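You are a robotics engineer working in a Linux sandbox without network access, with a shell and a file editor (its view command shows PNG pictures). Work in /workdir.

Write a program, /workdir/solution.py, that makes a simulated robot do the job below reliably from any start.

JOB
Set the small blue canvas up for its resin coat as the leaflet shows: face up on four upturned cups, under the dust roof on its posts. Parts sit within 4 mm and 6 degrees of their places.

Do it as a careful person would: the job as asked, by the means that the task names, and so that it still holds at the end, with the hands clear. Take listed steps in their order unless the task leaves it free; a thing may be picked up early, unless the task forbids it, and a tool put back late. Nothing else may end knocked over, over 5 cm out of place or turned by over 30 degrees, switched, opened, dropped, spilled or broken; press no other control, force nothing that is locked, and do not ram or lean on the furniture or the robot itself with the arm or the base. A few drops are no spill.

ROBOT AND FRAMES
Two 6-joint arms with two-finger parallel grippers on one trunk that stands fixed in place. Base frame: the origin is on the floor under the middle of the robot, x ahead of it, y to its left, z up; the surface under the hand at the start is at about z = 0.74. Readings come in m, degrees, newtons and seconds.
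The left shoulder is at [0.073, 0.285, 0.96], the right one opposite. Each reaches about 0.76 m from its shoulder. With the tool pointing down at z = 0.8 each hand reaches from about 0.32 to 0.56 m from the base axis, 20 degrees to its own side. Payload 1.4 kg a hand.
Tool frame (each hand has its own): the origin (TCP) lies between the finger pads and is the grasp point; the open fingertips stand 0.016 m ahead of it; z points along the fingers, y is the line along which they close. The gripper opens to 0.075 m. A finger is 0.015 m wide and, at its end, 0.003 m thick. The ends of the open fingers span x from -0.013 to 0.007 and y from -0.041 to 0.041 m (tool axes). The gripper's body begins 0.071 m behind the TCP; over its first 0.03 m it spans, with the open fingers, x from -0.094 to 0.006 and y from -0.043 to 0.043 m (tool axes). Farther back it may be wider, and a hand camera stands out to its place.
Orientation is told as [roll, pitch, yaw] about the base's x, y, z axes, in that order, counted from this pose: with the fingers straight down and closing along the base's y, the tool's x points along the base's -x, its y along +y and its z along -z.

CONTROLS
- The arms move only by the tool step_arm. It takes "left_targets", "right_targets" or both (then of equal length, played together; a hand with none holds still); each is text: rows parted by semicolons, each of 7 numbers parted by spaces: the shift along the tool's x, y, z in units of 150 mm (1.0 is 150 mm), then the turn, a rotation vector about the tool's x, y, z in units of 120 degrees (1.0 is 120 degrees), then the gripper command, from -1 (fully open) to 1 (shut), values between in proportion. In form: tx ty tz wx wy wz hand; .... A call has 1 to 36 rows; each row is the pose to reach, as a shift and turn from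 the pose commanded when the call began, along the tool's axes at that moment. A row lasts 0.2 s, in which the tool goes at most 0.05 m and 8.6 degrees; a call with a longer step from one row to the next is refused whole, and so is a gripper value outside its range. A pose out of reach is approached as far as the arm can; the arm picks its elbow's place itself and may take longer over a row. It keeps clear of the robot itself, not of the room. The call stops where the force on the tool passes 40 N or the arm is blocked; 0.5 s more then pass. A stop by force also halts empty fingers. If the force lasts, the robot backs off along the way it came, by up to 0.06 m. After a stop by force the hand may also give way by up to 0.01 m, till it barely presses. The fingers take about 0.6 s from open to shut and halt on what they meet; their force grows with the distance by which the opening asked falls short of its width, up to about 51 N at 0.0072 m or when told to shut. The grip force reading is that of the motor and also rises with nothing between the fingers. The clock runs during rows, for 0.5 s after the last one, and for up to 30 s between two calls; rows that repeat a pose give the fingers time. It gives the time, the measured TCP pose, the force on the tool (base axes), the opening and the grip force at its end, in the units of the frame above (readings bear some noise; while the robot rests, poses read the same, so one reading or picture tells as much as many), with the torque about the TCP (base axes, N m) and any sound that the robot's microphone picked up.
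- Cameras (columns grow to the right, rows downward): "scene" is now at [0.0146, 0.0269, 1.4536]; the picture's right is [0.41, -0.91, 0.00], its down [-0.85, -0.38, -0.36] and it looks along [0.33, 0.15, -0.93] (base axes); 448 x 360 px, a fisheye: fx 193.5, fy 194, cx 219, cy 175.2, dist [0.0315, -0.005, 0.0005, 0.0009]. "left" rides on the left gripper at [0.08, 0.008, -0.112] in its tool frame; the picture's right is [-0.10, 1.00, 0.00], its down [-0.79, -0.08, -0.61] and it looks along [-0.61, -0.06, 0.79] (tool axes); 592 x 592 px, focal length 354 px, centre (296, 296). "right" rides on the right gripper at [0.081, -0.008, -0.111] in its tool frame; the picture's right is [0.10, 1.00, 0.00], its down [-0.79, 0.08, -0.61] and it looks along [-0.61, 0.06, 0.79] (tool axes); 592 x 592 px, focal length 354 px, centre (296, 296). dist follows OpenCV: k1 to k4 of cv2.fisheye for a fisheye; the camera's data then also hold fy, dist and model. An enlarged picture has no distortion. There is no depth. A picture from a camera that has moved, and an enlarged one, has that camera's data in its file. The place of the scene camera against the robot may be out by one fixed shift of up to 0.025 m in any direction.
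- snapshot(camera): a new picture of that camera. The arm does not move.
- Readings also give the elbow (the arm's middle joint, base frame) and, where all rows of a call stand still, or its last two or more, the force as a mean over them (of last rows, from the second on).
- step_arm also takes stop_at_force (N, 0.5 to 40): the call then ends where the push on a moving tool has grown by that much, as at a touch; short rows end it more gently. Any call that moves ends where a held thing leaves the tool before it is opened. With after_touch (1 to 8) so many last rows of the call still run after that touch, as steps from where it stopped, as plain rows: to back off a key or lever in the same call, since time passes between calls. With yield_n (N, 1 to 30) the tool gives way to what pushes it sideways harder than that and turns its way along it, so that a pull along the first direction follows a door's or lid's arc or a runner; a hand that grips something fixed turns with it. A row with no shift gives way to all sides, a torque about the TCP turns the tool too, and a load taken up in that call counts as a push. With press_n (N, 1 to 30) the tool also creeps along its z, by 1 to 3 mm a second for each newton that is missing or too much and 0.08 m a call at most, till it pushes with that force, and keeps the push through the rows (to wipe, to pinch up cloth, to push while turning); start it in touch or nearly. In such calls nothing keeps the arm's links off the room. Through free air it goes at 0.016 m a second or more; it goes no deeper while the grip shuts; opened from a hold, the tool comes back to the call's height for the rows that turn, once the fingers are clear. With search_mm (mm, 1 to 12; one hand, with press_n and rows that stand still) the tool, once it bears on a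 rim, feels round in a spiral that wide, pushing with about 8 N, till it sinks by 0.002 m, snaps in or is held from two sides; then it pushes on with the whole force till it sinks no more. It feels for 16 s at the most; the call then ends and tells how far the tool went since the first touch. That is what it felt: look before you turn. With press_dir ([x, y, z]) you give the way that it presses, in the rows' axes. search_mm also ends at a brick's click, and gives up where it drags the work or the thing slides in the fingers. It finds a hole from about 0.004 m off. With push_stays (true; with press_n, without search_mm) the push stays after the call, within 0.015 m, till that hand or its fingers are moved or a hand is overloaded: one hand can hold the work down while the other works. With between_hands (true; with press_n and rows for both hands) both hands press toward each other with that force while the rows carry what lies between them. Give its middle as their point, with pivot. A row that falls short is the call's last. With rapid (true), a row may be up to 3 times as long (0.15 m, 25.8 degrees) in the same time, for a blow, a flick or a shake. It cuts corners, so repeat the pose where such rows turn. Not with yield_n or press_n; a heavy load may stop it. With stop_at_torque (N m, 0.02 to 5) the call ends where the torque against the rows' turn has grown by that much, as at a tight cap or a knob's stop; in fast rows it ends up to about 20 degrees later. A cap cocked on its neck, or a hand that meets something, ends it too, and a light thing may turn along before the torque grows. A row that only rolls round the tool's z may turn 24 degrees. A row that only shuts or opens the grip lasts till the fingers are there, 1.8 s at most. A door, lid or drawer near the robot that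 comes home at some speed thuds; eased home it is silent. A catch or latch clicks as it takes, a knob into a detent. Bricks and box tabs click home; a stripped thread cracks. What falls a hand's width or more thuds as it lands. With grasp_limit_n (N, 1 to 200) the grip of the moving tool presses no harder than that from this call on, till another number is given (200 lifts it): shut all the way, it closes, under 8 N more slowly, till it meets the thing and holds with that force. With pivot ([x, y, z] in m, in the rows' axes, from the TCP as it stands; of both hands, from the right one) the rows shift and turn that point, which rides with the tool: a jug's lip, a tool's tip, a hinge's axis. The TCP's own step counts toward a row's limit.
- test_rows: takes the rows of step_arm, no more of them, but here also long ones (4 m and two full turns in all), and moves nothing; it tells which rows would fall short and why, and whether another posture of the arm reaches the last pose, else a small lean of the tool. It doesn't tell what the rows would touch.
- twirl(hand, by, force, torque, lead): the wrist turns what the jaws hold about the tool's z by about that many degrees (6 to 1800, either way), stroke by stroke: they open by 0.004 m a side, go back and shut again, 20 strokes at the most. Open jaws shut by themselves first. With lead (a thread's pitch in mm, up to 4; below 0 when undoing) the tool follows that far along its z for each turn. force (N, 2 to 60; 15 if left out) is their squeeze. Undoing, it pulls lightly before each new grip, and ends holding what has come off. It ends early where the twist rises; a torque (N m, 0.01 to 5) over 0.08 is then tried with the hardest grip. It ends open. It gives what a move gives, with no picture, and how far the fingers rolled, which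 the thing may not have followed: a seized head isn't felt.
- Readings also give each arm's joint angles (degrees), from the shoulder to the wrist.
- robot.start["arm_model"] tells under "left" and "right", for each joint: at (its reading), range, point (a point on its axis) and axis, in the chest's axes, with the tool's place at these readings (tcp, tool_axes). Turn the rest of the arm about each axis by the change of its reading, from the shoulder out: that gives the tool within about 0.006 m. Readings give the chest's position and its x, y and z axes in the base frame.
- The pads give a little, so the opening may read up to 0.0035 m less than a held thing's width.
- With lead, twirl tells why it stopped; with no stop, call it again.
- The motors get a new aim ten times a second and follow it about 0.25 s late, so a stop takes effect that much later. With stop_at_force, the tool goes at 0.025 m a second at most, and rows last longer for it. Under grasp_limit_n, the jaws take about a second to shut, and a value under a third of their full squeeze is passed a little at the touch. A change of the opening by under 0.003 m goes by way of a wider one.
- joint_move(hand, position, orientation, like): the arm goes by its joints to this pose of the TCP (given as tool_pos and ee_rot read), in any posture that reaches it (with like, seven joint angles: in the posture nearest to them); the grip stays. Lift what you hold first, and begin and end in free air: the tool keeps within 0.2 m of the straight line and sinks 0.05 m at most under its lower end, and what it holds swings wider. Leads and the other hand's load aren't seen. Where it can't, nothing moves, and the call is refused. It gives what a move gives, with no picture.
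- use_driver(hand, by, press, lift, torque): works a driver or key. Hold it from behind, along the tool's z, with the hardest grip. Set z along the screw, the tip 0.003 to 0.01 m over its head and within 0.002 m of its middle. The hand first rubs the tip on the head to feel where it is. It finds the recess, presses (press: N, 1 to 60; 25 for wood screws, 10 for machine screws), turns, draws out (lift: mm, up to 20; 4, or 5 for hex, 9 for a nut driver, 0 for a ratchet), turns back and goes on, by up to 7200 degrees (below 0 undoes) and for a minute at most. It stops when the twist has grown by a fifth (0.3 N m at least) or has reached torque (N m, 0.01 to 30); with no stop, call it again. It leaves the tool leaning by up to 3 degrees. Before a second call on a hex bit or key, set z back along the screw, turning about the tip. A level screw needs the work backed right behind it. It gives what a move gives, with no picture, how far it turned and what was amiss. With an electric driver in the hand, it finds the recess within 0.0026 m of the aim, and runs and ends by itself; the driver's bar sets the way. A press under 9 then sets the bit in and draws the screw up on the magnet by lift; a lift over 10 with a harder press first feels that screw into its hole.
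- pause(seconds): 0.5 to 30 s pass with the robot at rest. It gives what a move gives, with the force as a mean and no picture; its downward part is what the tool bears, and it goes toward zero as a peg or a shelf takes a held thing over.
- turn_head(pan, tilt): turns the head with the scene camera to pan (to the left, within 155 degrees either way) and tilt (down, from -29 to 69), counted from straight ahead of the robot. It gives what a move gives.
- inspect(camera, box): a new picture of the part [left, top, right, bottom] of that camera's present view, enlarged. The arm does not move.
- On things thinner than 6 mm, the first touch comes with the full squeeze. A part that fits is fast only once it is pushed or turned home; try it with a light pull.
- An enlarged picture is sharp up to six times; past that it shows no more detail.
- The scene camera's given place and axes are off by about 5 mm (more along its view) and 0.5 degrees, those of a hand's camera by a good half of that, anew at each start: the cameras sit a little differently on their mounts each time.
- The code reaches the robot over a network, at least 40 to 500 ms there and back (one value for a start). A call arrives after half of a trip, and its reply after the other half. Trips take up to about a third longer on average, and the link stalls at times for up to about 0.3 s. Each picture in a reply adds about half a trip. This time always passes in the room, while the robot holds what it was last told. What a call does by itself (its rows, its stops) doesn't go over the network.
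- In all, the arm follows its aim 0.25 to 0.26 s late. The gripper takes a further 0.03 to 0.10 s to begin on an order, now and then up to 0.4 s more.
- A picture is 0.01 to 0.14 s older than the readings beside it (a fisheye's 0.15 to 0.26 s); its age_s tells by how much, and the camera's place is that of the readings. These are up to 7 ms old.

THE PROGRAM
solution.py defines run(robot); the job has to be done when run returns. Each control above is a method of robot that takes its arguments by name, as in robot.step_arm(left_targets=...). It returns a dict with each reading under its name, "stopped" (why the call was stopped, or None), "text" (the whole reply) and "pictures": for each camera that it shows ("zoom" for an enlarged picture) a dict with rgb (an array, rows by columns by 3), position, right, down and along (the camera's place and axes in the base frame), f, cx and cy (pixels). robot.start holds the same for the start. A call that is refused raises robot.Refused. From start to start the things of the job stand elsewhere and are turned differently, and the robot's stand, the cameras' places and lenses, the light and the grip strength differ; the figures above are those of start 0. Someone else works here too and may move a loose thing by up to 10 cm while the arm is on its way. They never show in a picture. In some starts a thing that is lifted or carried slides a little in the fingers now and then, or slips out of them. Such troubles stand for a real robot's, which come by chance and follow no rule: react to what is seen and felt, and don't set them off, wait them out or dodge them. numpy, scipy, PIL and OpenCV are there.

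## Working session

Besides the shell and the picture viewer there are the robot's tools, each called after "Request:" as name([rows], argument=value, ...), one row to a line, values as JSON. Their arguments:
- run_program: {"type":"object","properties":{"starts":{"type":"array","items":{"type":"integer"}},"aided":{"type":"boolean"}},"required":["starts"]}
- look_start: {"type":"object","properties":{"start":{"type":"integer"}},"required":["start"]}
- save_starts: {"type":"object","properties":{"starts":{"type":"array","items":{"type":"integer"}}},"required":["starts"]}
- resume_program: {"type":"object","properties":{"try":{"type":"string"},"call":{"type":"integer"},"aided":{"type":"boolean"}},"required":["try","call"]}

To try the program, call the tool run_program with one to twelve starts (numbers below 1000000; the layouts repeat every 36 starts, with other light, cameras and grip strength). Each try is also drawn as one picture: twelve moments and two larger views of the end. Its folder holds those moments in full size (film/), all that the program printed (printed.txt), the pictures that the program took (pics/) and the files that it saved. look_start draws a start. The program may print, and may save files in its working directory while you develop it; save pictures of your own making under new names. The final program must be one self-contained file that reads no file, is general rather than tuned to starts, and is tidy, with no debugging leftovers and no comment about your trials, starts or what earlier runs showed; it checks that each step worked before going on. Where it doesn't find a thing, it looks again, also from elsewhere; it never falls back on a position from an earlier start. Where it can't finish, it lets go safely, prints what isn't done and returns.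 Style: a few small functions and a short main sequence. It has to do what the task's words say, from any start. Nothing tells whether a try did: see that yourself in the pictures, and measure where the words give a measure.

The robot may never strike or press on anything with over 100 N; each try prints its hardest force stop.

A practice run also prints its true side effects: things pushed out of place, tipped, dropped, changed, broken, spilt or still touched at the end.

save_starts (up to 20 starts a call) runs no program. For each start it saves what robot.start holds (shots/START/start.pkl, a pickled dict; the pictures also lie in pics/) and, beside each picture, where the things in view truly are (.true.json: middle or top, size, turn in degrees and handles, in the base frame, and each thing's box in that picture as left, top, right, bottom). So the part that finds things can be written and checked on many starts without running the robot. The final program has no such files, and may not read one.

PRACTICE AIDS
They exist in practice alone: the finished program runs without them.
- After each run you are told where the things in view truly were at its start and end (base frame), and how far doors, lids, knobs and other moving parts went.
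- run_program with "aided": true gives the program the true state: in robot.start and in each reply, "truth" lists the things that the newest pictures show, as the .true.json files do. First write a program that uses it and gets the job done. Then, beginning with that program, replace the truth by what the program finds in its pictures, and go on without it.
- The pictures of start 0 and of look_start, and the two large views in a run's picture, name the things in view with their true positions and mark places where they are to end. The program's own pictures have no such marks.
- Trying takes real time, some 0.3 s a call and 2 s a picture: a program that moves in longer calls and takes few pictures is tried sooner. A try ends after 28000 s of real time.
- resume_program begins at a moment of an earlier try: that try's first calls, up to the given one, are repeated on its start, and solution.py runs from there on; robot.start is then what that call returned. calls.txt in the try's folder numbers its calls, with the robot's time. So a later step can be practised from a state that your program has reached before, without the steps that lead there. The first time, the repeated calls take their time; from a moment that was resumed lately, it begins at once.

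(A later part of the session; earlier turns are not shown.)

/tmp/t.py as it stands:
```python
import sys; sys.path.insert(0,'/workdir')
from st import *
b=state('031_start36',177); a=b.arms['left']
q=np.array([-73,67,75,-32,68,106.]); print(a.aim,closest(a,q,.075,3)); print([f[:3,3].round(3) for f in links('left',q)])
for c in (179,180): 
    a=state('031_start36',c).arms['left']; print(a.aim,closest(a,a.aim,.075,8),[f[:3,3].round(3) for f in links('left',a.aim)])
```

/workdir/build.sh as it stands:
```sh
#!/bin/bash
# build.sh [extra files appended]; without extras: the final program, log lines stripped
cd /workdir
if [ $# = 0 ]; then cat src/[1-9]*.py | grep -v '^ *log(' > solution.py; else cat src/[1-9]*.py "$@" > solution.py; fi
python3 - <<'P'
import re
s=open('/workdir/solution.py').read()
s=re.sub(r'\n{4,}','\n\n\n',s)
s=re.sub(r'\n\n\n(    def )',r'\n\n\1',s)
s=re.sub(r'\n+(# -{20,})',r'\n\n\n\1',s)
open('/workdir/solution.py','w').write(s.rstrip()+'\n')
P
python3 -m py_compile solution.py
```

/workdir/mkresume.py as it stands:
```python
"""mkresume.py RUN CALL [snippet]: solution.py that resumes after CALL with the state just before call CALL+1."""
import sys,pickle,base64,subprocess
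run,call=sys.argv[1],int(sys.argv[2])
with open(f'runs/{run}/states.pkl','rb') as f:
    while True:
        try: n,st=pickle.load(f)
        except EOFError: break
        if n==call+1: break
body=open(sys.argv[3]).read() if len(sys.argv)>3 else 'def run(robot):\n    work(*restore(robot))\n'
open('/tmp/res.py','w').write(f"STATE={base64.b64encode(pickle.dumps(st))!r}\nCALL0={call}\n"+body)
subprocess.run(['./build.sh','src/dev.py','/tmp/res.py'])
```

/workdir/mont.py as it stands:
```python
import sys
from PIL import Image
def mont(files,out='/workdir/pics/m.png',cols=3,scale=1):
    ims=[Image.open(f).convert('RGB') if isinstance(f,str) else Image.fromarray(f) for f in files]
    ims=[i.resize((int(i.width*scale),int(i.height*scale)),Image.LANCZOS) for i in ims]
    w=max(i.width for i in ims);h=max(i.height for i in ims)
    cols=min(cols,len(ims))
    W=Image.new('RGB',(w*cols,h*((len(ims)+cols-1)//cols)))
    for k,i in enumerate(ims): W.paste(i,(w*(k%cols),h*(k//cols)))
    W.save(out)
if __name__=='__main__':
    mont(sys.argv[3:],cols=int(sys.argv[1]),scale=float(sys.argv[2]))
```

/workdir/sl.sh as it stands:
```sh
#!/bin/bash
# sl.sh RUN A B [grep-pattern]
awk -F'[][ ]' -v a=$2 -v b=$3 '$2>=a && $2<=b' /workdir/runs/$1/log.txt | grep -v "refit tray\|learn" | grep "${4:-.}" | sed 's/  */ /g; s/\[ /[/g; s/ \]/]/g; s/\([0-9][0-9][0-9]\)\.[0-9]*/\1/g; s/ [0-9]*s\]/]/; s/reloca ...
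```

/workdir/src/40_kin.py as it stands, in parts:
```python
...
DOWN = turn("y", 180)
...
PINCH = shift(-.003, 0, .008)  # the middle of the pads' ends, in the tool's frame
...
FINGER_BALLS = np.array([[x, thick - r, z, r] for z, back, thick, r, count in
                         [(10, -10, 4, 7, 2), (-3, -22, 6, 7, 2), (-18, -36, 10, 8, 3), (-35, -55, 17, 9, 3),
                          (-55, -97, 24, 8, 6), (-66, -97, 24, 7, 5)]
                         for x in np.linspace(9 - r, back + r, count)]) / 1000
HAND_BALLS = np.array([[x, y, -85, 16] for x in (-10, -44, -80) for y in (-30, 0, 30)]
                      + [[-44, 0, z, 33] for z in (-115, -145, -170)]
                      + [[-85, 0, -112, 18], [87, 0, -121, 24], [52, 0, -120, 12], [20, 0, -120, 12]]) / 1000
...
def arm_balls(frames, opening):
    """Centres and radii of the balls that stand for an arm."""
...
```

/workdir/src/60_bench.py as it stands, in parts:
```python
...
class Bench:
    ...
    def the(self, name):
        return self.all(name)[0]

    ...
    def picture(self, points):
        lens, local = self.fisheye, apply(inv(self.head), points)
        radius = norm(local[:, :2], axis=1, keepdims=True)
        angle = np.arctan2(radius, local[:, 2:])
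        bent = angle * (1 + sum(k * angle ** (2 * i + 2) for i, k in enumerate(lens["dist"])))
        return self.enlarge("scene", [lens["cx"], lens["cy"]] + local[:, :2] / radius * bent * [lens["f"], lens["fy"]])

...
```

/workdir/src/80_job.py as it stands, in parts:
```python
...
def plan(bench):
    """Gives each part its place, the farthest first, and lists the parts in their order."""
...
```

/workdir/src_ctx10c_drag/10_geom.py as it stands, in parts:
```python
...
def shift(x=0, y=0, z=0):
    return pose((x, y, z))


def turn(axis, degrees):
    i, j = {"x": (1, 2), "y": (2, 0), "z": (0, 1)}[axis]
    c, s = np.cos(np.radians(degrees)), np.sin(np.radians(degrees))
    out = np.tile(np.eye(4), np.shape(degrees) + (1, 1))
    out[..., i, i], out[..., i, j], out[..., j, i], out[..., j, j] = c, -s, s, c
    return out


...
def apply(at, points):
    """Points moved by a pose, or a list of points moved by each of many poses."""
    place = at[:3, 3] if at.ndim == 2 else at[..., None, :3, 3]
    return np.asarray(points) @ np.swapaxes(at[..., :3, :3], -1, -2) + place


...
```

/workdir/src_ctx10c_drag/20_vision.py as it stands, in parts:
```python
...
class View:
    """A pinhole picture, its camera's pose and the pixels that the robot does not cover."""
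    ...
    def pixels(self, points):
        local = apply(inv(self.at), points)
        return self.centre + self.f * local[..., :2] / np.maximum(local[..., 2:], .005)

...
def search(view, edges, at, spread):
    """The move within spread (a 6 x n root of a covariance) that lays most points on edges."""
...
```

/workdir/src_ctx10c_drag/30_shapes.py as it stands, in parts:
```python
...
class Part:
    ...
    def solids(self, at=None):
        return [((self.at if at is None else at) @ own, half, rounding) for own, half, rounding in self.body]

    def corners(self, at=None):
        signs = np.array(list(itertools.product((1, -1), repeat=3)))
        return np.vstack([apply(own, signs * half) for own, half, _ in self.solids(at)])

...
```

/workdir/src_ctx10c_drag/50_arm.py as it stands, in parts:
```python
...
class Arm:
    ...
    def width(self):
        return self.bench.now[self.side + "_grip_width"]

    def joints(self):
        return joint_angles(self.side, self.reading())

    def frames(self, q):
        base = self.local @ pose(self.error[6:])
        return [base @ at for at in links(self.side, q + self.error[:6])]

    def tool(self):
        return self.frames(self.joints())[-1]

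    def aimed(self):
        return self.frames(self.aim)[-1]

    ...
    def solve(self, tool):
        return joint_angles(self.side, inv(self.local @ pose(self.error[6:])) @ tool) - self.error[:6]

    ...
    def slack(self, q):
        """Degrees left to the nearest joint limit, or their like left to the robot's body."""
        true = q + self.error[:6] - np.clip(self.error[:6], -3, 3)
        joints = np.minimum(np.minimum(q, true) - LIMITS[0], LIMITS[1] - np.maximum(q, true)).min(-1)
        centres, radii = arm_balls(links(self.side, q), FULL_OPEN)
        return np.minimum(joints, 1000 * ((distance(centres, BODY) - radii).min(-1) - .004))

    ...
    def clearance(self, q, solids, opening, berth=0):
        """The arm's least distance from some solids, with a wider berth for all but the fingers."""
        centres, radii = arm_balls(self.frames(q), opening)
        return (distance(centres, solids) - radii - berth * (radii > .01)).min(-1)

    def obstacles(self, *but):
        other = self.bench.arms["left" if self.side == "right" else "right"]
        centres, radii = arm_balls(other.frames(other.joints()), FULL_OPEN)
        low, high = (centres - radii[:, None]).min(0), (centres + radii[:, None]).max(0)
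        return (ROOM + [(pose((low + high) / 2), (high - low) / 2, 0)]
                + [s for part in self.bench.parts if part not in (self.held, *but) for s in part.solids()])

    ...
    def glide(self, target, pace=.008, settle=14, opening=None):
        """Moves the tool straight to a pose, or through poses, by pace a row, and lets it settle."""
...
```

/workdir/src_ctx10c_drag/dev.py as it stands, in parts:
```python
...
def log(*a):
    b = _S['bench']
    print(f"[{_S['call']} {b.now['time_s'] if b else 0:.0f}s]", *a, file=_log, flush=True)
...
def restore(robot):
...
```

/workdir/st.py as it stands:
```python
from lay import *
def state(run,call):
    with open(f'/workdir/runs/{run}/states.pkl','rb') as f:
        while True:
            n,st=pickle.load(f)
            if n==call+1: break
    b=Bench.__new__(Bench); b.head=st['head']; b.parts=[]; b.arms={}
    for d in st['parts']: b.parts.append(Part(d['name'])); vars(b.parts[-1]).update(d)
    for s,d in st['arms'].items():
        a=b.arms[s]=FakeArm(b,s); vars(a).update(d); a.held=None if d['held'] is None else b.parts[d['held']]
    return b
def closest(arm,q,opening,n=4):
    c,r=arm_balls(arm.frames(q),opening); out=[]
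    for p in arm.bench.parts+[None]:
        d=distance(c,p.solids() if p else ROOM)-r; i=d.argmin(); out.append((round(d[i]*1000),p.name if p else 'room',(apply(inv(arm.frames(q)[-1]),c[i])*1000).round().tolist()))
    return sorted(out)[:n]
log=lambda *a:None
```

```bash
cd /workdir; W=190 ./sl.sh 060_start29 42 108 | grep -v "rr canvas\|/update"
```

```text
[46] == cup [752 -351 740] yaw -0.0 lean 0.0 -> [473 0.2 744] yaw 98.7 lean 0.0
[46] easiest right 28.8
[47] pinch/travel r n21 [694 -321 827] lag [-2.6 -1.9 4.2] q [1 59 66 13 -23 -48] w 69.8 g 0.2 F [-3.3, -0.5, 1.2]
[48] fit1 pinch/register cup sh 1.00 n 60 [754 -350 742] yaw 0.0 lean 0.3 d [2.1 0.6 2.] T [731, -350, 762] 180 0 E [4.7 1.1 2.5]
[49] pinch/glide r n13 [723 -334 798] lag [-2. 0.2 -0.4] q [0 70 52 15 -22 -47] w 69.8 g 0.0 F [-3.7, 0.4, 0.7]
[50] fit2 pinch/register cup sh 0.88 n 53 [753 -353 740] yaw -0.1 lean 0.1 d [1.6 -2.1 0.2] T [731, -350, 762] 180 0 E [4.3 -1.7 0.7]
[51] pinch/glide r n18 [743 -345 773] lag [-2.4 0.9 -6.9] q [-1 83 30 23 -21 -46] w 69.8 g 0.1 F [-4.4, -0.1, 0.7]
[52] take/grip r n8 [745 -346 782] lag [-0.1 -0.2 1.7] q [-1 82 31 23 -21 -46] w 40.5 g 8.6 F [-5.0, 0.0, 0.3]
[53] STOPPED step_arm stopped in row 4 (right hand): the held thing left the tool; the commanded pose is now the measured one
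[53] TROUBLE the right arm stopped: stopped in row 4 (right hand): the held thing left the tool; the commanded pose is now the measured one
[53] step/glide r n11 [746 -348 788] lag [0. 0. 0.] q [-2 80 33 22 -21 -47] w 27.9 g 0.0 F [-1.8, 0.0, 0.0]
[55] release/grip r n4 [747 -347 786] lag [0.3 0.8 -1.7] q [-1 81 32 22 -21 -47] w 29.9 g 0.1 F [0.3, 0.2, -1.2]
[56] withdraw/glide r n12 [700 -328 795] lag [-11.4 0.5 -22.4] q [0 64 62 12 -22 -48] w 29.9 g 0.1 F [-0.6, -0.5, -1.9]
[58] park/travel r n22 [125 -566 1007] lag [2.9 -4.2 -0.2] q [-75 -2 100 73 0 -1] w 29.9 g 0.0 F [2.5, -0.6, 1.3]
[67] fit11 rr post sh 0.87 n 97 [422 -427 744] yaw 89.2 lean 0.4 d [0.6 0.5 0.] T [403, -426, 804] -91.0 0 E [0.9 0.5 -0.]
[68] fit12 rr post sh 0.96 n 107 [466 -427 744] yaw 89.2 lean 0.3 d [0.3 0.3 0.] T [447, -426, 804] -91.0 0 E [0.7 -0.2 -0.]
[69] fit13 rr post sh 0.96 n 107 [510 -428 744] yaw 89.2 lean 0.4 d [0.6 0.7 0.] T [491, -427, 804] -91.0 0 E [1.1 0.4 -0.]
[70] fit14 rr post sh 0.97 n 109 [554 -428 744] yaw 89.2 lean 0.3 d [0.4 0.5 0.] T [535, -427, 804] -91.0 0 E [1. -0.3 -0.]
[71] fit16 rr cup sh 1.00 n 60 [771 -366 740] yaw -0.7 lean 0.0 d [16.8 -9.5 0.] T [749, -365, 762] -171 0 E [3.5 0.4 0.5]
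[72] fit17 rr cup sh 1.00 n 60 [771 -366 740] yaw -0.7 lean 0.0 d [16.8 -9.5 0.] T [749, -365, 762] -171 0 E [3.6 0.4 0.5]
[72] == cup [771 -366 740] yaw -0.7 lean 0.0 -> [473 0.2 744] yaw 98.7 lean 0.0
[72] easiest right 30.9
[73] pinch/travel r n21 [706 -340 821] lag [-3.9 -1.6 3.3] q [-2 59 71 0 -17 -39] w 70.2 g 0.1 F [-9.2, -0.5, 2.4]
[74] fit18 pinch/register cup sh 0.92 n 55 [772 -366 741] yaw -0.7 lean 0.2 d [1.8 0. 1.2] T [749, -365, 762] -171 0 E [5.3 0.5 1.7]
[75] pinch/glide r n14 [739 -352 795] lag [-1.3 -0.7 -1.2] q [-3 72 52 6 -17 -39] w 70.2 g 0.1 F [8.8, -0.6, -2.1]
[76] fit19 pinch/register cup sh 1.00 n 60 [772 -368 741] yaw -0.8 lean 0.3 d [1.5 -2.1 1.8] T [749, -365, 762] -171 0 E [4.9 -1.6 2.3]
[77] pinch/glide r n18 [762 -362 772] lag [-2. 0. -7.5] q [-4 86 26 17 -16 -38] w 70.2 g 0.0 F [7.3, -0.1, -2.7]
[78] take/grip r n8 [761 -361 772] lag [-2.3 1. -7.4] q [-3 87 26 18 -16 -38] w 0.2 g 0.1 F [-1.5, 0.2, -0.8]
[78] TROUBLE the fingers missed the cup
[80] release/grip r n4 [764 -361 781] lag [0.5 0.5 1.1] q [-3 86 27 17 -16 -38] w 30.3 g 0.1 F [-0.9, 0.8, -0.8]
[81] withdraw/glide r n12 [735 -355 829] lag [10.3 -10.4 22.8] q [-3 65 62 -2 -18 -39] w 30.3 g 0.1 F [-5.0, -0.6, -1.0]
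[82] park/travel r n21 [122 -562 1002] lag [-0.1 -0.7 -5.1] q [-75 -2 101 73 0 0] w 30.3 g 0.1 F [0.8, 1.4, -3.4]
[91] fit28 rr cup sh 1.00 n 60 [775 -379 740] yaw -0.7 lean 0.0 d [4.8 -13.2 0.] T [754, -378, 762] -166 0 E [3.3 0.2 0.5]
[92] fit29 rr cup sh 1.00 n 60 [775 -379 740] yaw -0.7 lean 0.0 d [4.8 -13.2 0.] T [754, -378, 762] -166 0 E [3.3 0.2 0.5]
[92] == cup [775 -379 740] yaw -0.7 lean 0.0 -> [473 0.2 744] yaw 98.7 lean 0.0
[92] easiest right 38.5
[93] pinch/travel r n20 [707 -362 821] lag [-4. -0.4 3.8] q [-6 59 70 -1 -6 -31] w 70.1 g 0.1 F [-6.8, -0.4, 2.2]
[94] fit30 pinch/register cup sh 0.93 n 56 [778 -379 741] yaw -0.7 lean 0.2 d [2.6 0.1 1.] T [754, -378, 762] -166 0 E [5.8 0.4 1.5]
[95] pinch/glide r n14 [743 -369 796] lag [0.2 0.3 0.5] q [-6 73 50 5 -6 -32] w 70.1 g 0.1 F [8.5, -0.7, -2.6]
[96] fit31 pinch/register cup sh 1.00 n 60 [777 -381 741] yaw -0.8 lean 0.4 d [2. -1.9 1.8] T [754, -378, 762] -166 0 E [5.1 -1.6 2.3]
[96] TROUBLE the right arm cannot reach there
[98] release/grip r n4 [742 -367 794] lag [0.2 0.5 -0.1] q [-6 73 50 5 -6 -32] w 75.2 g 0.0 F [-0.1, 0.3, 0.0]
[99] withdraw/glide r n12 [698 -354 813] lag [-2.9 3.3 -8.] q [-5 59 73 -3 -7 -32] w 75.2 g 0.1 F [4.7, -1.3, -0.8]
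[100] park/travel r n20 [124 -562 1002] lag [1.9 -0.8 -5.9] q [-75 -1 101 73 0 -1] w 75.2 g 0.2 F [2.3, 0.2, -3.2]
```

```bash
cd /workdir; grep -H -B1 "take/grip" runs/0[3-5]*/log.txt | grep "pinch/glide" | python3 -c "
import sys,re
for l in sys.stdin:
    q=re.search(r'q \[(.*?)\]',l).group(1).split()
    if int(q[2])<48: print(l[5:17],re.sub(' +',' ',l[l.index('glide'):l.index(' w ')]))
" | tail -22
cat > /tmp/far4.py <<'E'
import sys; sys.path.insert(0,'/workdir')
from st import *
b=state('059_start29',42); a=b.arms['right']; p=plan(b)[0]
for bank in (0,8,12):
  for h in (.034,.038):
    for sg in (1,-1):
      res=[]
      for tilt in range(40,66,1):
          ar=sg*np.arange(0,70,3)
          T=p.at@shift(z=h)@turn('z',ar)@turn('x',-sg*bank)@turn('y',-tilt)@DOWN@inv(PINCH)
          q=a.solve(T); sl=a.slack(q); cl=a.clearance(q,a.obstacles(p),.07)
          sc=np.minimum(sl,cl*1000); i=sc.argmax()
          res.append((round(sc[i],1),tilt,int(ar[i]),q[i].round().tolist(),closest(a,q[i],.07,3)[:3]))
      r=max(res); print(bank,h,*r[:4],[x[:2] for x in r[4]])
E
python3 /tmp/far4.py
```

```text
038_start42/ glide r n18 [ 677.1 -317.8 770.4] lag [-3.1 0.1 -7.4] q [ 4 78 29 42 -22 -34]
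038_start44/ glide r n18 [ 720. -316.5 763.2] lag [ -4.6 -0.5 -13.3] q [ 4 82 28 33 -27 -24]
038_start47/ glide r n18 [ 669.4 -238.7 773. ] lag [-2.3 -1.6 -4.9] q [ 4 72 43 32 -1 -1]
039_start42/ glide r n18 [ 681. -318.2 779.6] lag [ 0.7 -0.3 1.8] q [ 4 77 28 42 -22 -34]
039_start44/ glide r n18 [ 722.8 -316.3 770.1] lag [-2.1 -0.5 -6.5] q [ 4 81 28 33 -27 -24]
039_start47/ glide r n18 [ 671.9 -237.9 778.6] lag [ 0.1 -0.8 0.8] q [ 4 72 41 32 -1 -1]
039_start50/ glide r n18 [ 674.1 -335.1 776. ] lag [-1.9 0. -2.4] q [-4 73 37 40 2 -1]
040_start47/ glide r n18 [ 670.7 -237.6 774.3] lag [-1.3 -0.7 -3.6] q [ 4 72 41 32 -1 -1]
040_start80/ glide r n18 [ 725.5 -332.1 778.3] lag [-0.4 0.3 1.8] q [ 4 79 29 32 -27 -24]
041_start47/ glide r n18 [ 670.1 -236.9 773.3] lag [-1.7 0.2 -4.5] q [ 4 72 42 32 -1 -1]
043_start116 glide r n18 [ 689.1 -335.7 771.9] lag [-1.7 1.1 -4.6] q [ 4 81 27 34 -27 -24]
043_start122 glide r n18 [ 643. -339.3 781.2] lag [ 0.8 -0.3 2.7] q [-4 73 36 41 2 -1]
0 0.034 4.8 57 21 [-10.0, 83.0, 33.0, 17.0, 26.0, 15.0] [(2, 'cup'), (5, 'room'), (7, 'holder')]
0 0.034 2.0 58 -33 [1.0, 84.0, 30.0, 18.0, -28.0, -23.0] [(2, 'cup'), (2, 'room'), (6, 'canvas')]
0 0.038 7.7 57 21 [-10.0, 82.0, 33.0, 18.0, 26.0, 15.0] [(2, 'cup'), (8, 'canvas'), (8, 'holder')]
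0 0.038 4.6 58 -33 [1.0, 84.0, 30.0, 19.0, -28.0, -23.0] [(2, 'cup'), (5, 'canvas'), (6, 'room')]
8 0.034 10.3 55 24 [-9.0, 81.0, 36.0, 17.0, 23.0, 22.0] [(0, 'cup'), (10, 'room'), (11, 'holder')]
8 0.034 7.5 56 -36 [0.0, 82.0, 34.0, 17.0, -24.0, -31.0] [(0, 'cup'), (8, 'room'), (9, 'canvas')]
8 0.038 11.8 55 24 [-9.0, 80.0, 36.0, 17.0, 23.0, 22.0] [(0, 'cup'), (12, 'holder'), (14, 'room')]
8 0.038 8.8 57 -36 [0.0, 80.0, 37.0, 15.0, -25.0, -31.0] [(0, 'cup'), (9, 'canvas'), (9, 'room')]
12 0.034 12.5 54 27 [-8.0, 80.0, 36.0, 17.0, 22.0, 27.0] [(0, 'cup'), (13, 'room'), (15, 'holder')]
12 0.034 10.3 55 -39 [-0.0, 81.0, 35.0, 17.0, -24.0, -36.0] [(0, 'cup'), (10, 'room'), (13, 'canvas')]
12 0.038 14.3 55 27 [-8.0, 79.0, 39.0, 15.0, 23.0, 27.0] [(0, 'cup'), (14, 'room'), (16, 'holder')]
12 0.038 11.6 56 -39 [0.0, 80.0, 38.0, 15.0, -25.0, -36.0] [(0, 'cup'), (12, 'room'), (13, 'canvas')]
```

```bash
cd /workdir; cat runs/04[0-3]*/log.txt runs/04[6-8]*/log.txt runs/050*/log.txt | python3 -c "
import sys,re,collections,numpy as np
D=collections.defaultdict(list)
for l in sys.stdin:
    m=re.search(r'(\w+/\w+) [lr] n(\d+) \[.*?\] lag \[(.*?)\] q \[(.*?)\] w (\S+) g (\S+)',l)
    if not m or m[1] not in('withdraw/glide','pinch/glide','pinch/travel'): continue
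    q=list(map(int,m[4].split())); lag=list(map(float,m[3].split()))
    k=m[1]+(' long' if m[1]=='pinch/glide' and int(m[2])>=17 else '')
    D[k,q[2]//15*15].append(lag[2])
for k in sorted(D): v=np.array(D[k]); print(k,len(v),v.mean().round(1),v.std().round(1),v.min(),v.max())
"; cd runs/060_start29/pics; ls | grep right.png | head -5
```

```text
('pinch/glide', 30) 2 0.6 0.6 0.0 1.1
('pinch/glide', 45) 4 0.3 1.7 -1.8 2.9
('pinch/glide', 75) 113 -0.5 1.5 -3.8 9.4
('pinch/glide', 90) 50 -0.6 1.6 -3.3 8.1
('pinch/glide', 105) 49 -0.9 0.8 -2.7 1.0
('pinch/glide', 120) 83 -0.9 0.7 -2.2 2.0
('pinch/glide', 135) 68 -0.9 0.6 -2.3 0.5
('pinch/glide', 150) 10 -0.7 0.4 -1.3 0.1
('pinch/glide long', 15) 2 -1.4 3.2 -4.6 1.8
('pinch/glide long', 30) 3 -1.8 3.2 -4.5 2.7
('pinch/glide long', 45) 1 -1.3 0.0 -1.3 -1.3
('pinch/glide long', 60) 9 -2.6 1.7 -5.7 0.4
('pinch/glide long', 75) 105 -0.7 1.7 -4.0 8.2
('pinch/glide long', 90) 48 -1.0 1.0 -4.9 0.6
('pinch/glide long', 105) 52 -1.1 0.7 -3.2 0.6
('pinch/glide long', 120) 74 -1.0 0.8 -2.1 3.3
('pinch/glide long', 135) 70 -0.9 0.5 -2.2 0.5
('pinch/glide long', 150) 11 -0.5 0.4 -1.1 0.3
('pinch/travel', 30) 2 4.8 0.2 4.6 4.9
('pinch/travel', 45) 4 5.2 1.2 3.4 6.5
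('pinch/travel', 60) 7 4.8 0.9 3.9 6.9
('pinch/travel', 75) 111 2.6 1.4 0.1 11.8
('pinch/travel', 90) 52 1.8 1.4 0.3 9.9
('pinch/travel', 105) 62 3.1 2.0 -0.3 8.1
('pinch/travel', 120) 88 3.9 1.4 0.4 7.7
('pinch/travel', 135) 63 3.1 1.3 -2.0 5.5
('pinch/travel', 150) 3 1.4 1.2 -0.2 2.5
('withdraw/glide', 15) 1 6.3 0.0 6.3 6.3
('withdraw/glide', 30) 1 -2.5 0.0 -2.5 -2.5
('withdraw/glide', 45) 5 -2.6 2.8 -7.3 0.4
('withdraw/glide', 60) 40 -4.5 1.4 -7.3 -0.8
('withdraw/glide', 75) 277 -4.1 1.7 -8.5 4.0
('withdraw/glide', 90) 48 -3.2 1.9 -6.8 3.2
('withdraw/glide', 105) 64 -2.1 2.3 -6.1 6.3
('withdraw/glide', 120) 29 -2.4 0.9 -4.5 -0.5
('withdraw/glide', 135) 17 -1.6 0.8 -2.7 -0.1
('withdraw/glide', 150) 9 -1.0 1.0 -2.6 0.4
056_right.png
060_right.png
062_right.png
090_right.png
092_right.png
```

```bash
cd /workdir; W=190 ./sl.sh 060_start29 42 200 "rr canvas" | awk 'NR%2' | head -6; W=190 ./sl.sh 060_start29 100 200 withdraw | head -4; cd runs/060_start29/pics; python3 /workdir/mont.py 2 .9 060_right.png 062_right.png 090_right.png 092_right.png
```

```text
[117] withdraw/glide r n12 [698 -354 814] lag [-2. 2.8 -8.3] q [-5 59 73 -3 -6 -32] w 74.8 g 0.2 F [6.6, -1.0, -2.9]
[135] withdraw/glide r n12 [702 -359 815] lag [0.7 -0. -6.4] q [-5 59 72 -3 -6 -32] w 75.1 g 0.1 F [0.0, -0.3, 0.3]
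[153] withdraw/glide r n12 [701 -357 815] lag [0.2 0.2 -6.7] q [-6 59 72 -2 -6 -32] w 74.9 g 0.1 F [4.3, -1.0, -0.9]
[171] withdraw/glide r n12 [700 -355 815] lag [-1.2 2.5 -7.8] q [-5 59 72 -2 -7 -32] w 75.0 g 0.1 F [6.2, -0.5, -2.3]
```

View /workdir/pics/m.png

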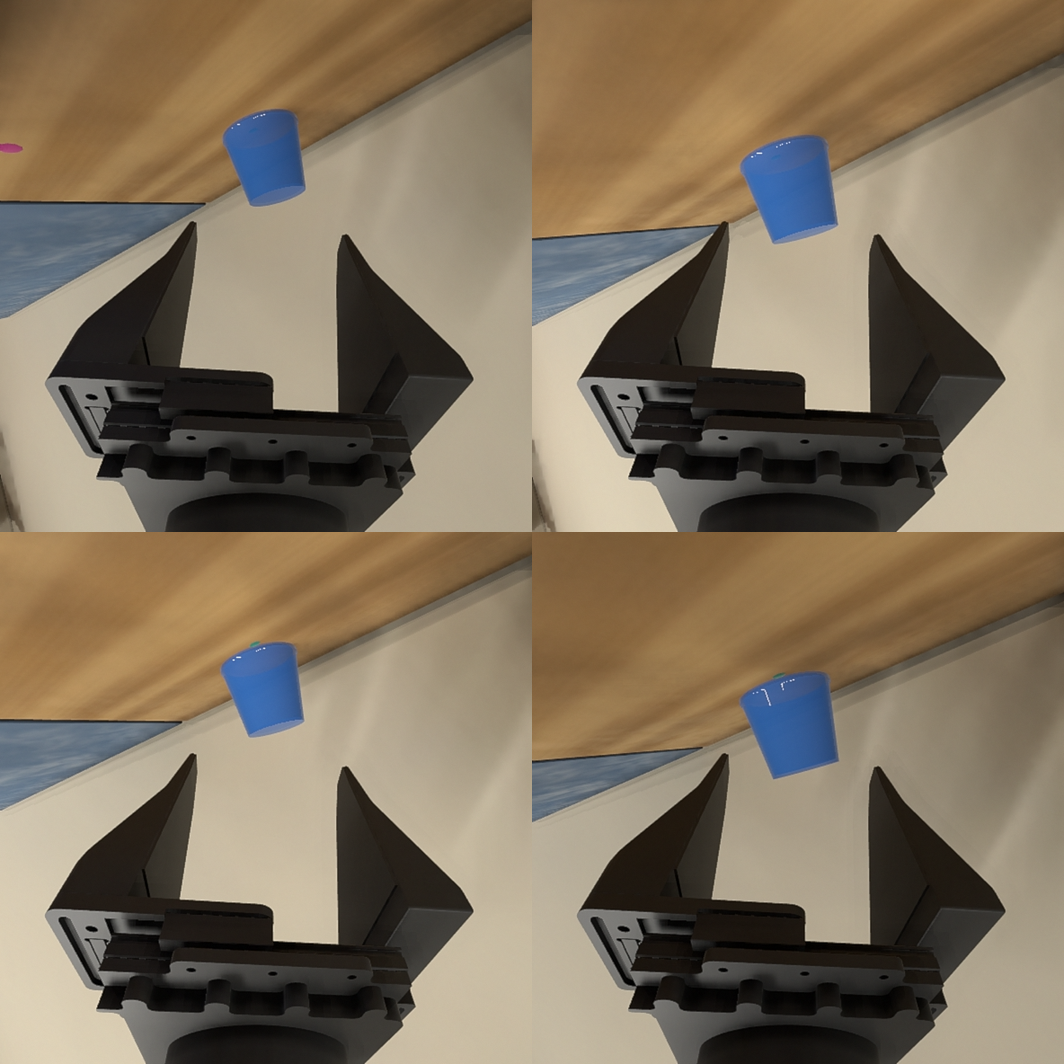

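```bash
cd /workdir; grep -n "T \[4[0-9][0-9], -3[0-9][0-9], 784\]" runs/060_start29/log.txt | sed 's/  */ /g' | awk '{print $1,$2,$(NF-10),$(NF-9),$(NF-8),$(NF-7),$(NF-6),$(NF-5)}' | awk 'NR%4==1' | head; W=190 ./sl.sh 060_start29 59 66 | cut -c1-150 | head -8
```

```text
17:[64 124s] T [471, -306, 784] -76.0 0
21:[66 124s] T [471, -306, 784] -76.0 0
46:[89 159s] [451, -309, 784] -67.0 0 E
65:[107 182s] [451, -309, 784] -67.0 0 E
83:[125 205s] [451, -309, 784] -67.0 0 E
101:[143 229s] [451, -309, 784] -67.0 0 E
119:[161 252s] [451, -309, 784] -67.0 0 E
137:[179 276s] [451, -309, 784] -67.0 0 E
155:[197 299s] [451, -309, 784] -67.0 0 E
173:[215 323s] [451, -309, 784] -67.0 0 E
[64] fit5 attempt/update canvas sh 0.37 n 88 [524 -303 775] yaw 87.4 lean 0.0 d [9.3 0.2 0.] T [471, -306, 784] -76.0 0 E [34.7 4.2 0.]
[64] fit6 attempt/update canvas sh 0.28 n 67 [525 -279 775] yaw 87.1 lean 0.0 d [0.7 1. 0.] T [471, -306, 784] -76.0 0 E [36.4 28.1 0.]
[65] fit7 rr canvas sh 0.33 n 79 [499 -317 775] yaw 89.3 lean 0.0 d [-15.4 -13.3 0.] T [471, -306, 784] -76.0 0 E [9.9 -9.3 0.]
[65] fit8 rr canvas sh 0.20 n 49 [488 -304 775] yaw 89.7 lean 0.0 d [-0.2 -0.2 0.] T [471, -306, 784] -76.0 0 E [-1.1 3.7 0.]
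[66] fit9 rr canvas sh 0.33 n 79 [488 -306 775] yaw 101 lean 0.0 d [-26.7 -2.6 0.] T [471, -306, 784] -76.0 0 E [-1.3 1.4 0.]
[66] fit10 rr canvas sh 0.92 n 220 [491 -308 775] yaw 103 lean 0.0 d [1.2 0.8 0.] T [471, -306, 784] -76.0 0 E [1.5 -0.5 0.]
```

```bash
cd /workdir; cat > /tmp/shot.py <<'E'
def shot(b, a, name):
    c, r = arm_balls(a.frames(a.joints()), a.width()); k = len(FINGER_BALLS) * 2
    pic = b.picture(np.vstack([c[:k + len(HAND_BALLS)], b.the('canvas').corners()[:4].mean(0) , c[k + len(HAND_BALLS) - 3] + [-.06, .05, 0]]))
    v = View(pic, b.head); img = np.ascontiguousarray(pic['rgb'], np.uint8).copy(); img = np.uint8(255 * (img / 255) ** .6); raw = img.copy()
    for p, q in zip(c[k:], r[k:]):
        z = apply(inv(b.head), p)[2]; cv2.circle(img, tuple(v.pixels(p).astype(int).tolist()), int(v.f * q / z), (255, 0, 0), 1)
    cv2.imwrite(name + '.png', np.hstack([raw, img])[..., ::-1])
E
cat /tmp/shot.py > /tmp/t.py; cat >> /tmp/t.py <<'E'
def run(robot):
    b, _ = restore(robot); a = b.arms['right']
    shot(b, a, 'a')
    for i in range(5):
        a.glide(a.aimed() @ shift(z=-.01), settle=0); shot(b, a, f'b{i}')
        log('closest', a.clearance(a.joints(), b.the('canvas').solids(), .07) * 1000, [t['centre'] for t in _S['truth'] if 'blue' in t['name']])
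E
python3 mkresume.py 060_start29 51 /tmp/t.py
```

```text
(no output)
```

Request:
resume_program(try="060_start29", call=51, aided=true)

```text
start 29: the program ran to its end; ended at 114 s after 15 calls; force stops 0; side effects: none; picture: runs/061_start29/film.png
truly, at the start (base frame, m): drip tray middle [0.413, -0.055, 0.753], turned 99.0 degrees; riser cup middle [0.279, -0.259, 0.762], turned 0.0 degrees; riser cup middle [0.354, -0.328, 0.762], turned 155.0 degrees; riser cup middle [0.33, -0.428, 0.762], turned -71.0 degrees; riser cup middle [0.731, -0.35, 0.762], turned 180.0 degrees; small blue canvas middle [0.495, -0.302, 0.784], turned -94.0 degrees; roof post middle [0.403, -0.426, 0.804], turned -91.0 degrees; roof post middle [0.447, -0.426, 0.804], turned -91.0 degrees; roof post middle [0.491, -0.427, 0.804], turned -91.0 degrees; roof post middle [0.535, -0.427, 0.804], turned -91.0 degrees; dust roof middle [0.45, 0.227, 0.766], turned -90.0 degrees; yellow t-shirt middle [0.443, -0.681, 0.766], its own corners (two of the hem, then the upper outer ends) [[0.461, -0.689, 0.741], [0.427, -0.631, 0.741], [0.405, -0.594, 0.745], [0.509, -0.754, 0.741]], the middle of its top edge [0.442, -0.566, 0.741], 24% lying open; post holder middle [0.469, -0.427, 0.753], turned -91.0 degrees; canvas block middle [0.495, -0.302, 0.757], turned -94.0 degrees; coating leaflet middle [0.685, 0.057, 0.873], turned -86.0 degrees
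truly, at the end (base frame, m): drip tray middle [0.413, -0.055, 0.753], turned 99.0 degrees; riser cup middle [0.279, -0.259, 0.762], turned 0.0 degrees; riser cup middle [0.73, -0.353, 0.762], turned -178.0 degrees; small blue canvas middle [0.49, -0.303, 0.784], turned -90.0 degrees; roof post middle [0.447, -0.426, 0.804], turned -91.0 degrees; roof post middle [0.491, -0.427, 0.804], turned -91.0 degrees; roof post middle [0.535, -0.427, 0.804], turned -91.0 degrees; dust roof middle [0.45, 0.227, 0.766], turned -90.0 degrees; post holder middle [0.469, -0.427, 0.753], turned -91.0 degrees; brown carton right bottom flap middle [0.326, 0.73, 0.744], turned to -0.0 degrees (shut 90.0, open 0.0); brown carton back bottom flap middle [0.322, 0.765, 0.751], turned to 0.0 degrees (shut 90.0, open 0.0); coating leaflet middle [0.685, 0.057, 0.873], turned -86.0 degrees; brown carton right wall middle [0.411, 0.73, 0.744], turned to 2.0 degrees (shut 90.0, open 0.0); red tape gun middle [0.445, 0.489, 0.769], turned 10.0 degrees; yellow t-shirt middle [0.443, -0.681, 0.766], its own corners (two of the hem, then the upper outer ends) [[0.461, -0.689, 0.741], [0.427, -0.631, 0.741], [0.405, -0.594, 0.745], [0.509, -0.754, 0.741]], the middle of its top edge [0.442, -0.566, 0.741], 24% lying open; brown carton back wall middle [0.411, 0.765, 0.751], turned to 178.0 degrees (shut 90.0, open 0.0)
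truly, parts that move: brown carton right bottom flap turns from 90 (shut) to 0 (open) degrees: -0 at the start, -0 to -0 on the way, -0 at the end; brown carton back bottom flap turns from 90 (shut) to 0 (open) degrees: 0 at the start, 0 to 0 on the way, 0 at the end; brown carton right wall turns from 90 (shut) to 0 (open) degrees: 2 at the start, 2 to 2 on the way, 2 at the end; brown carton back wall turns from 90 (shut) to 0 (open) degrees: 178 at the start, 178 to 178 on the way, 178 at the end
```

```bash
cd /workdir; W=150 ./sl.sh 061_start29 0 200; cd runs/061_start29; python3 /workdir/mont.py 1 1.3 a.png b3.png
```

```text
[57] run/glide r n2 [745 -345 794] lag [6.3 -2.6 7.7] q [-1 77 39 17 -21 -46] w 70.2 g 0.2 F [4.9, -0.2, -0.8]
[58] closest 19.923959136009216 [[0.49, -0.303, 0.784]]
[59] run/glide r n2 [738 -344 797] lag [6.5 -5.8 5.1] q [-1 74 45 14 -22 -46] w 70.1 g 0.1 F [1.7, -0.8, 0.7]
[60] closest 14.399070501327515 [[0.49, -0.303, 0.784]]
[61] run/glide r n2 [719 -337 778] lag [-5.8 -2.6 -20.1] q [-1 72 51 14 -22 -46] w 70.2 g 0.0 F [-1.3, -0.4, -2.4]
[62] closest -6.836380600929261 [[0.49, -0.303, 0.784]]
[63] run/glide r n2 [717 -332 796] lag [-0.2 -2. -8.3] q [0 68 54 14 -22 -47] w 70.2 g 0.1 F [7.4, -0.1, -1.9]
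[64] closest -2.8527861237525944 [[0.49, -0.303, 0.784]]
[65] run/glide r n2 [708 -328 798] lag [-2.8 -1.9 -12.7] q [0 66 58 13 -22 -47] w 70.2 g 0.0 F [6.8, -0.1, -1.6]
[66] closest -4.325190350413323 [[0.49, -0.303, 0.784]]
```

View /workdir/pics/m.png

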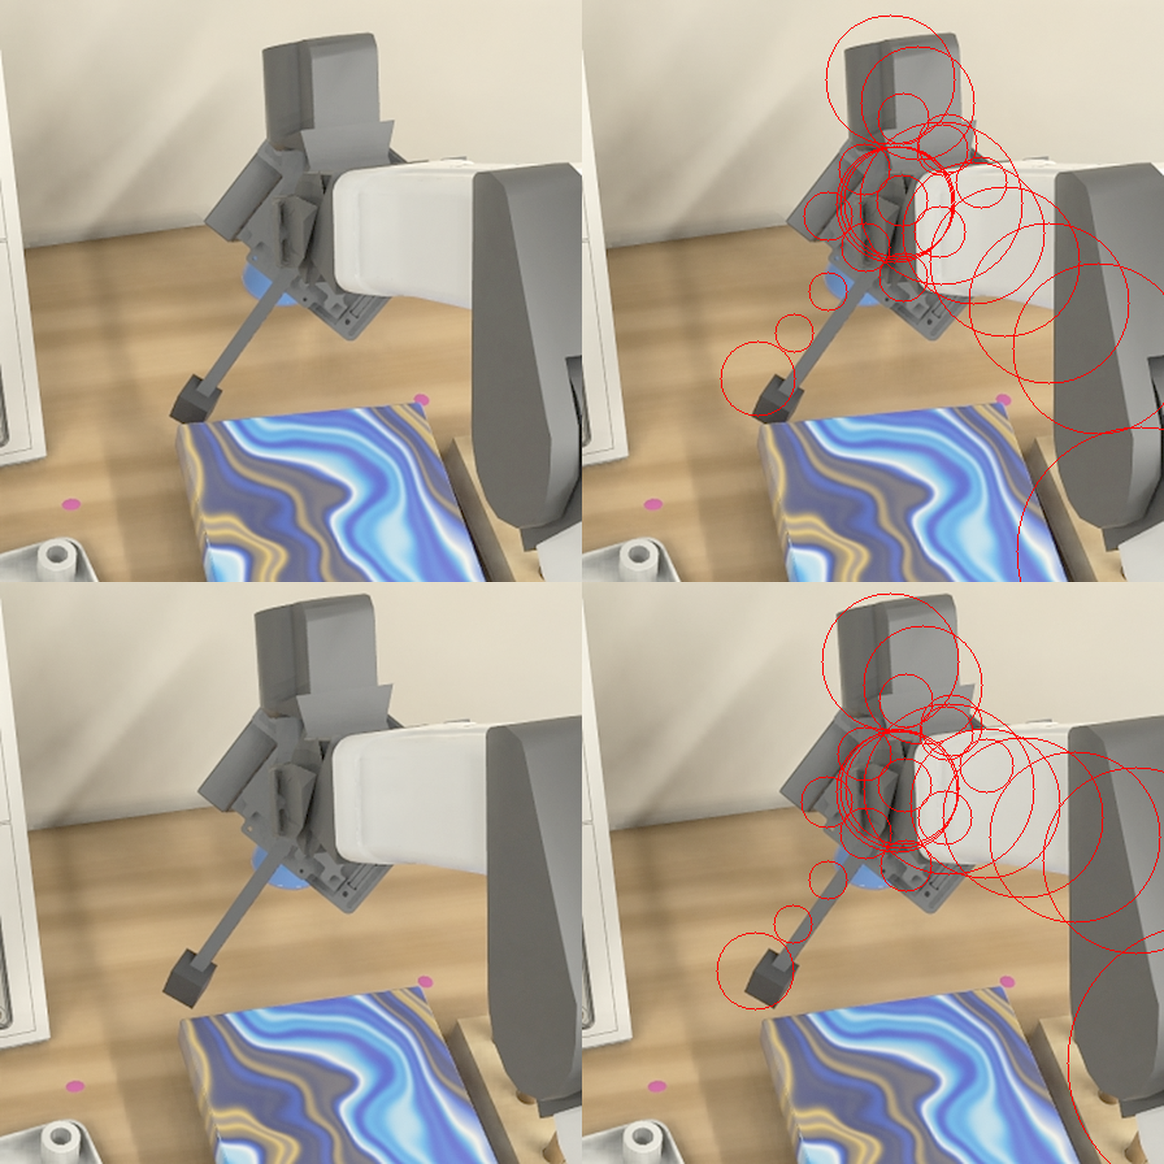

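```bash
cd /workdir; cat > /tmp/t.py <<'E'
def watch(b, a, n, tag):
    out = []
    for i in range(n):
        r = b.call('pause', seconds=.5); out.append(f"{r['time_s']:.1f}:{(a.tool() - a.aimed())[2, 3] * 1000:.0f}{(a.joints()-a.aim)[1:4]}")
    log(tag, *out)
def run(robot):
    b, _ = restore(robot); a = b.arms['right']
    watch(b, a, 10, 'rest')
    a.glide(shift(z=.05) @ a.aimed(), .004, settle=0); watch(b, a, 6, 'up')
    a.glide(a.aimed() @ shift(z=-.02), settle=0); watch(b, a, 6, 'back')
    a.glide(a.aimed() @ shift(z=.02)); watch(b, a, 6, 'dither')
E
python3 mkresume.py 060_start29 51 /tmp/t.py
```

```text
(no output)
```

Request:
resume_program(try="060_start29", call=51, aided=true)

```text
start 29: the program ran to its end; ended at 147 s after 35 calls; force stops 0; side effects: none; picture: runs/062_start29/film.png
truly, at the start (base frame, m): drip tray middle [0.413, -0.055, 0.753], turned 99.0 degrees; riser cup middle [0.279, -0.259, 0.762], turned 0.0 degrees; riser cup middle [0.354, -0.328, 0.762], turned 155.0 degrees; riser cup middle [0.33, -0.428, 0.762], turned -71.0 degrees; riser cup middle [0.731, -0.35, 0.762], turned 180.0 degrees; small blue canvas middle [0.495, -0.302, 0.784], turned -94.0 degrees; roof post middle [0.403, -0.426, 0.804], turned -91.0 degrees; roof post middle [0.447, -0.426, 0.804], turned -91.0 degrees; roof post middle [0.491, -0.427, 0.804], turned -91.0 degrees; roof post middle [0.535, -0.427, 0.804], turned -91.0 degrees; dust roof middle [0.45, 0.227, 0.766], turned -90.0 degrees; yellow t-shirt middle [0.443, -0.681, 0.766], its own corners (two of the hem, then the upper outer ends) [[0.461, -0.689, 0.741], [0.427, -0.631, 0.741], [0.405, -0.594, 0.745], [0.509, -0.754, 0.741]], the middle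 of its top edge [0.442, -0.566, 0.741], 24% lying open; post holder middle [0.469, -0.427, 0.753], turned -91.0 degrees; canvas block middle [0.495, -0.302, 0.757], turned -94.0 degrees; coating leaflet middle [0.685, 0.057, 0.873], turned -86.0 degrees
truly, at the end (base frame, m): drip tray middle [0.413, -0.055, 0.753], turned 99.0 degrees; riser cup middle [0.732, -0.35, 0.762], turned -178.0 degrees; small blue canvas middle [0.495, -0.302, 0.784], turned -94.0 degrees; dust roof middle [0.45, 0.227, 0.766], turned -90.0 degrees; post holder middle [0.469, -0.427, 0.753], turned -91.0 degrees; brown carton right bottom flap middle [0.326, 0.73, 0.744], turned to -0.0 degrees (shut 90.0, open 0.0); brown carton back bottom flap middle [0.322, 0.765, 0.751], turned to 0.0 degrees (shut 90.0, open 0.0); coating leaflet middle [0.685, 0.057, 0.873], turned -86.0 degrees; yellow t-shirt middle [0.443, -0.681, 0.766], its own corners (two of the hem, then the upper outer ends) [[0.461, -0.689, 0.741], [0.427, -0.631, 0.741], [0.405, -0.594, 0.745], [0.509, -0.754, 0.741]], the middle of its top edge [0.442, -0.566, 0.741], 24% lying open; brown carton right wall middle [0.411, 0.73, 0.744], turned to 2.0 degrees (shut 90.0, open 0.0); red tape gun middle [0.445, 0.489, 0.769], turned 10.0 degrees; brown carton back wall middle [0.411, 0.765, 0.751], turned to 178.0 degrees (shut 90.0, open 0.0)
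truly, parts that move: brown carton right bottom flap turns from 90 (shut) to 0 (open) degrees: -0 at the start, -0 to -0 on the way, -0 at the end; brown carton back bottom flap turns from 90 (shut) to 0 (open) degrees: 0 at the start, 0 to 0 on the way, 0 at the end; brown carton right wall turns from 90 (shut) to 0 (open) degrees: 2 at the start, 2 to 2 on the way, 2 at the end; brown carton back wall turns from 90 (shut) to 0 (open) degrees: 178 at the start, 178 to 178 on the way, 178 at the end
```

```bash
cd /workdir; sed 's/  */ /g' runs/062_start29/log.txt
```

```text
[65 119s] rest 109.0:-7[0.4 0.2 0. ] 110.1:-7[0.4 0.2 0. ] 111.2:-6[ 0.2 0.6 -0.3] 112.3:-6[ 0.3 0.5 -0.2] 113.5:-6[ 0.3 0.5 -0.2] 114.6:-6[ 0.3 0.5 -0.2] 115.7:-6[ 0.3 0.5 -0.2] 116.7:-6[ 0.3 0.5 -0.2] 117.8:-6[ 0.3 0.5 -0.2] 118.9:-6[ 0.4 0.3 -0.1]
[66 122s] run/glide r n13 [ 744.2 -346.9 822.6] lag [-1.7 -0.5 -8.1] q [ -1 79 26 31 -21 -46] w 70.2 g 0.1 F [5.3, 0.1, 0.0]
[72 129s] up 123.2:-8[ 0.1 1.4 -0.9] 124.3:-8[ 0.1 1.4 -0.9] 125.4:-8[ 0.1 1.4 -0.9] 126.5:-8[ 0.1 1.4 -0.9] 127.6:-8[ 0.1 1.4 -0.9] 128.7:-8[ 0.1 1.4 -0.9]
[73 130s] run/glide r n3 [ 731.6 -341.5 839.4] lag [-0.3 -2.9 -3.4] q [ -1 69 43 23 -21 -46] w 70.2 g 0.1 F [-4.3, 0.3, -2.2]
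[79 136s] back 131.0:8[-1.8 2.3 -1.5] 132.1:8[-1.9 2.5 -1.6] 133.2:11[-1.8 1.8 -1.4] 134.3:11[-1.7 1.7 -1.4] 135.4:11[-1.7 1.6 -1.3] 136.5:11[-1.7 1.6 -1.3]
[80 141s] run/glide r n17 [ 750.2 -346.9 840. ] lag [ 4.4 -0.5 9.4] q [ -1 80 21 33 -21 -46] w 70.2 g 0.1 F [2.5, -0.1, 0.9]
[86 147s] dither 141.7:9[ 1.2 -3.7 1.3] 142.8:2[-0.4 0.5 -0.6] 143.9:3[-0.2 0.2 -0.5] 145.0:3[-0.5 0.6 -0.7] 146.1:3[-0.3 0.4 -0.6] 147.2:3[-0.2 0.2 -0.5]
```

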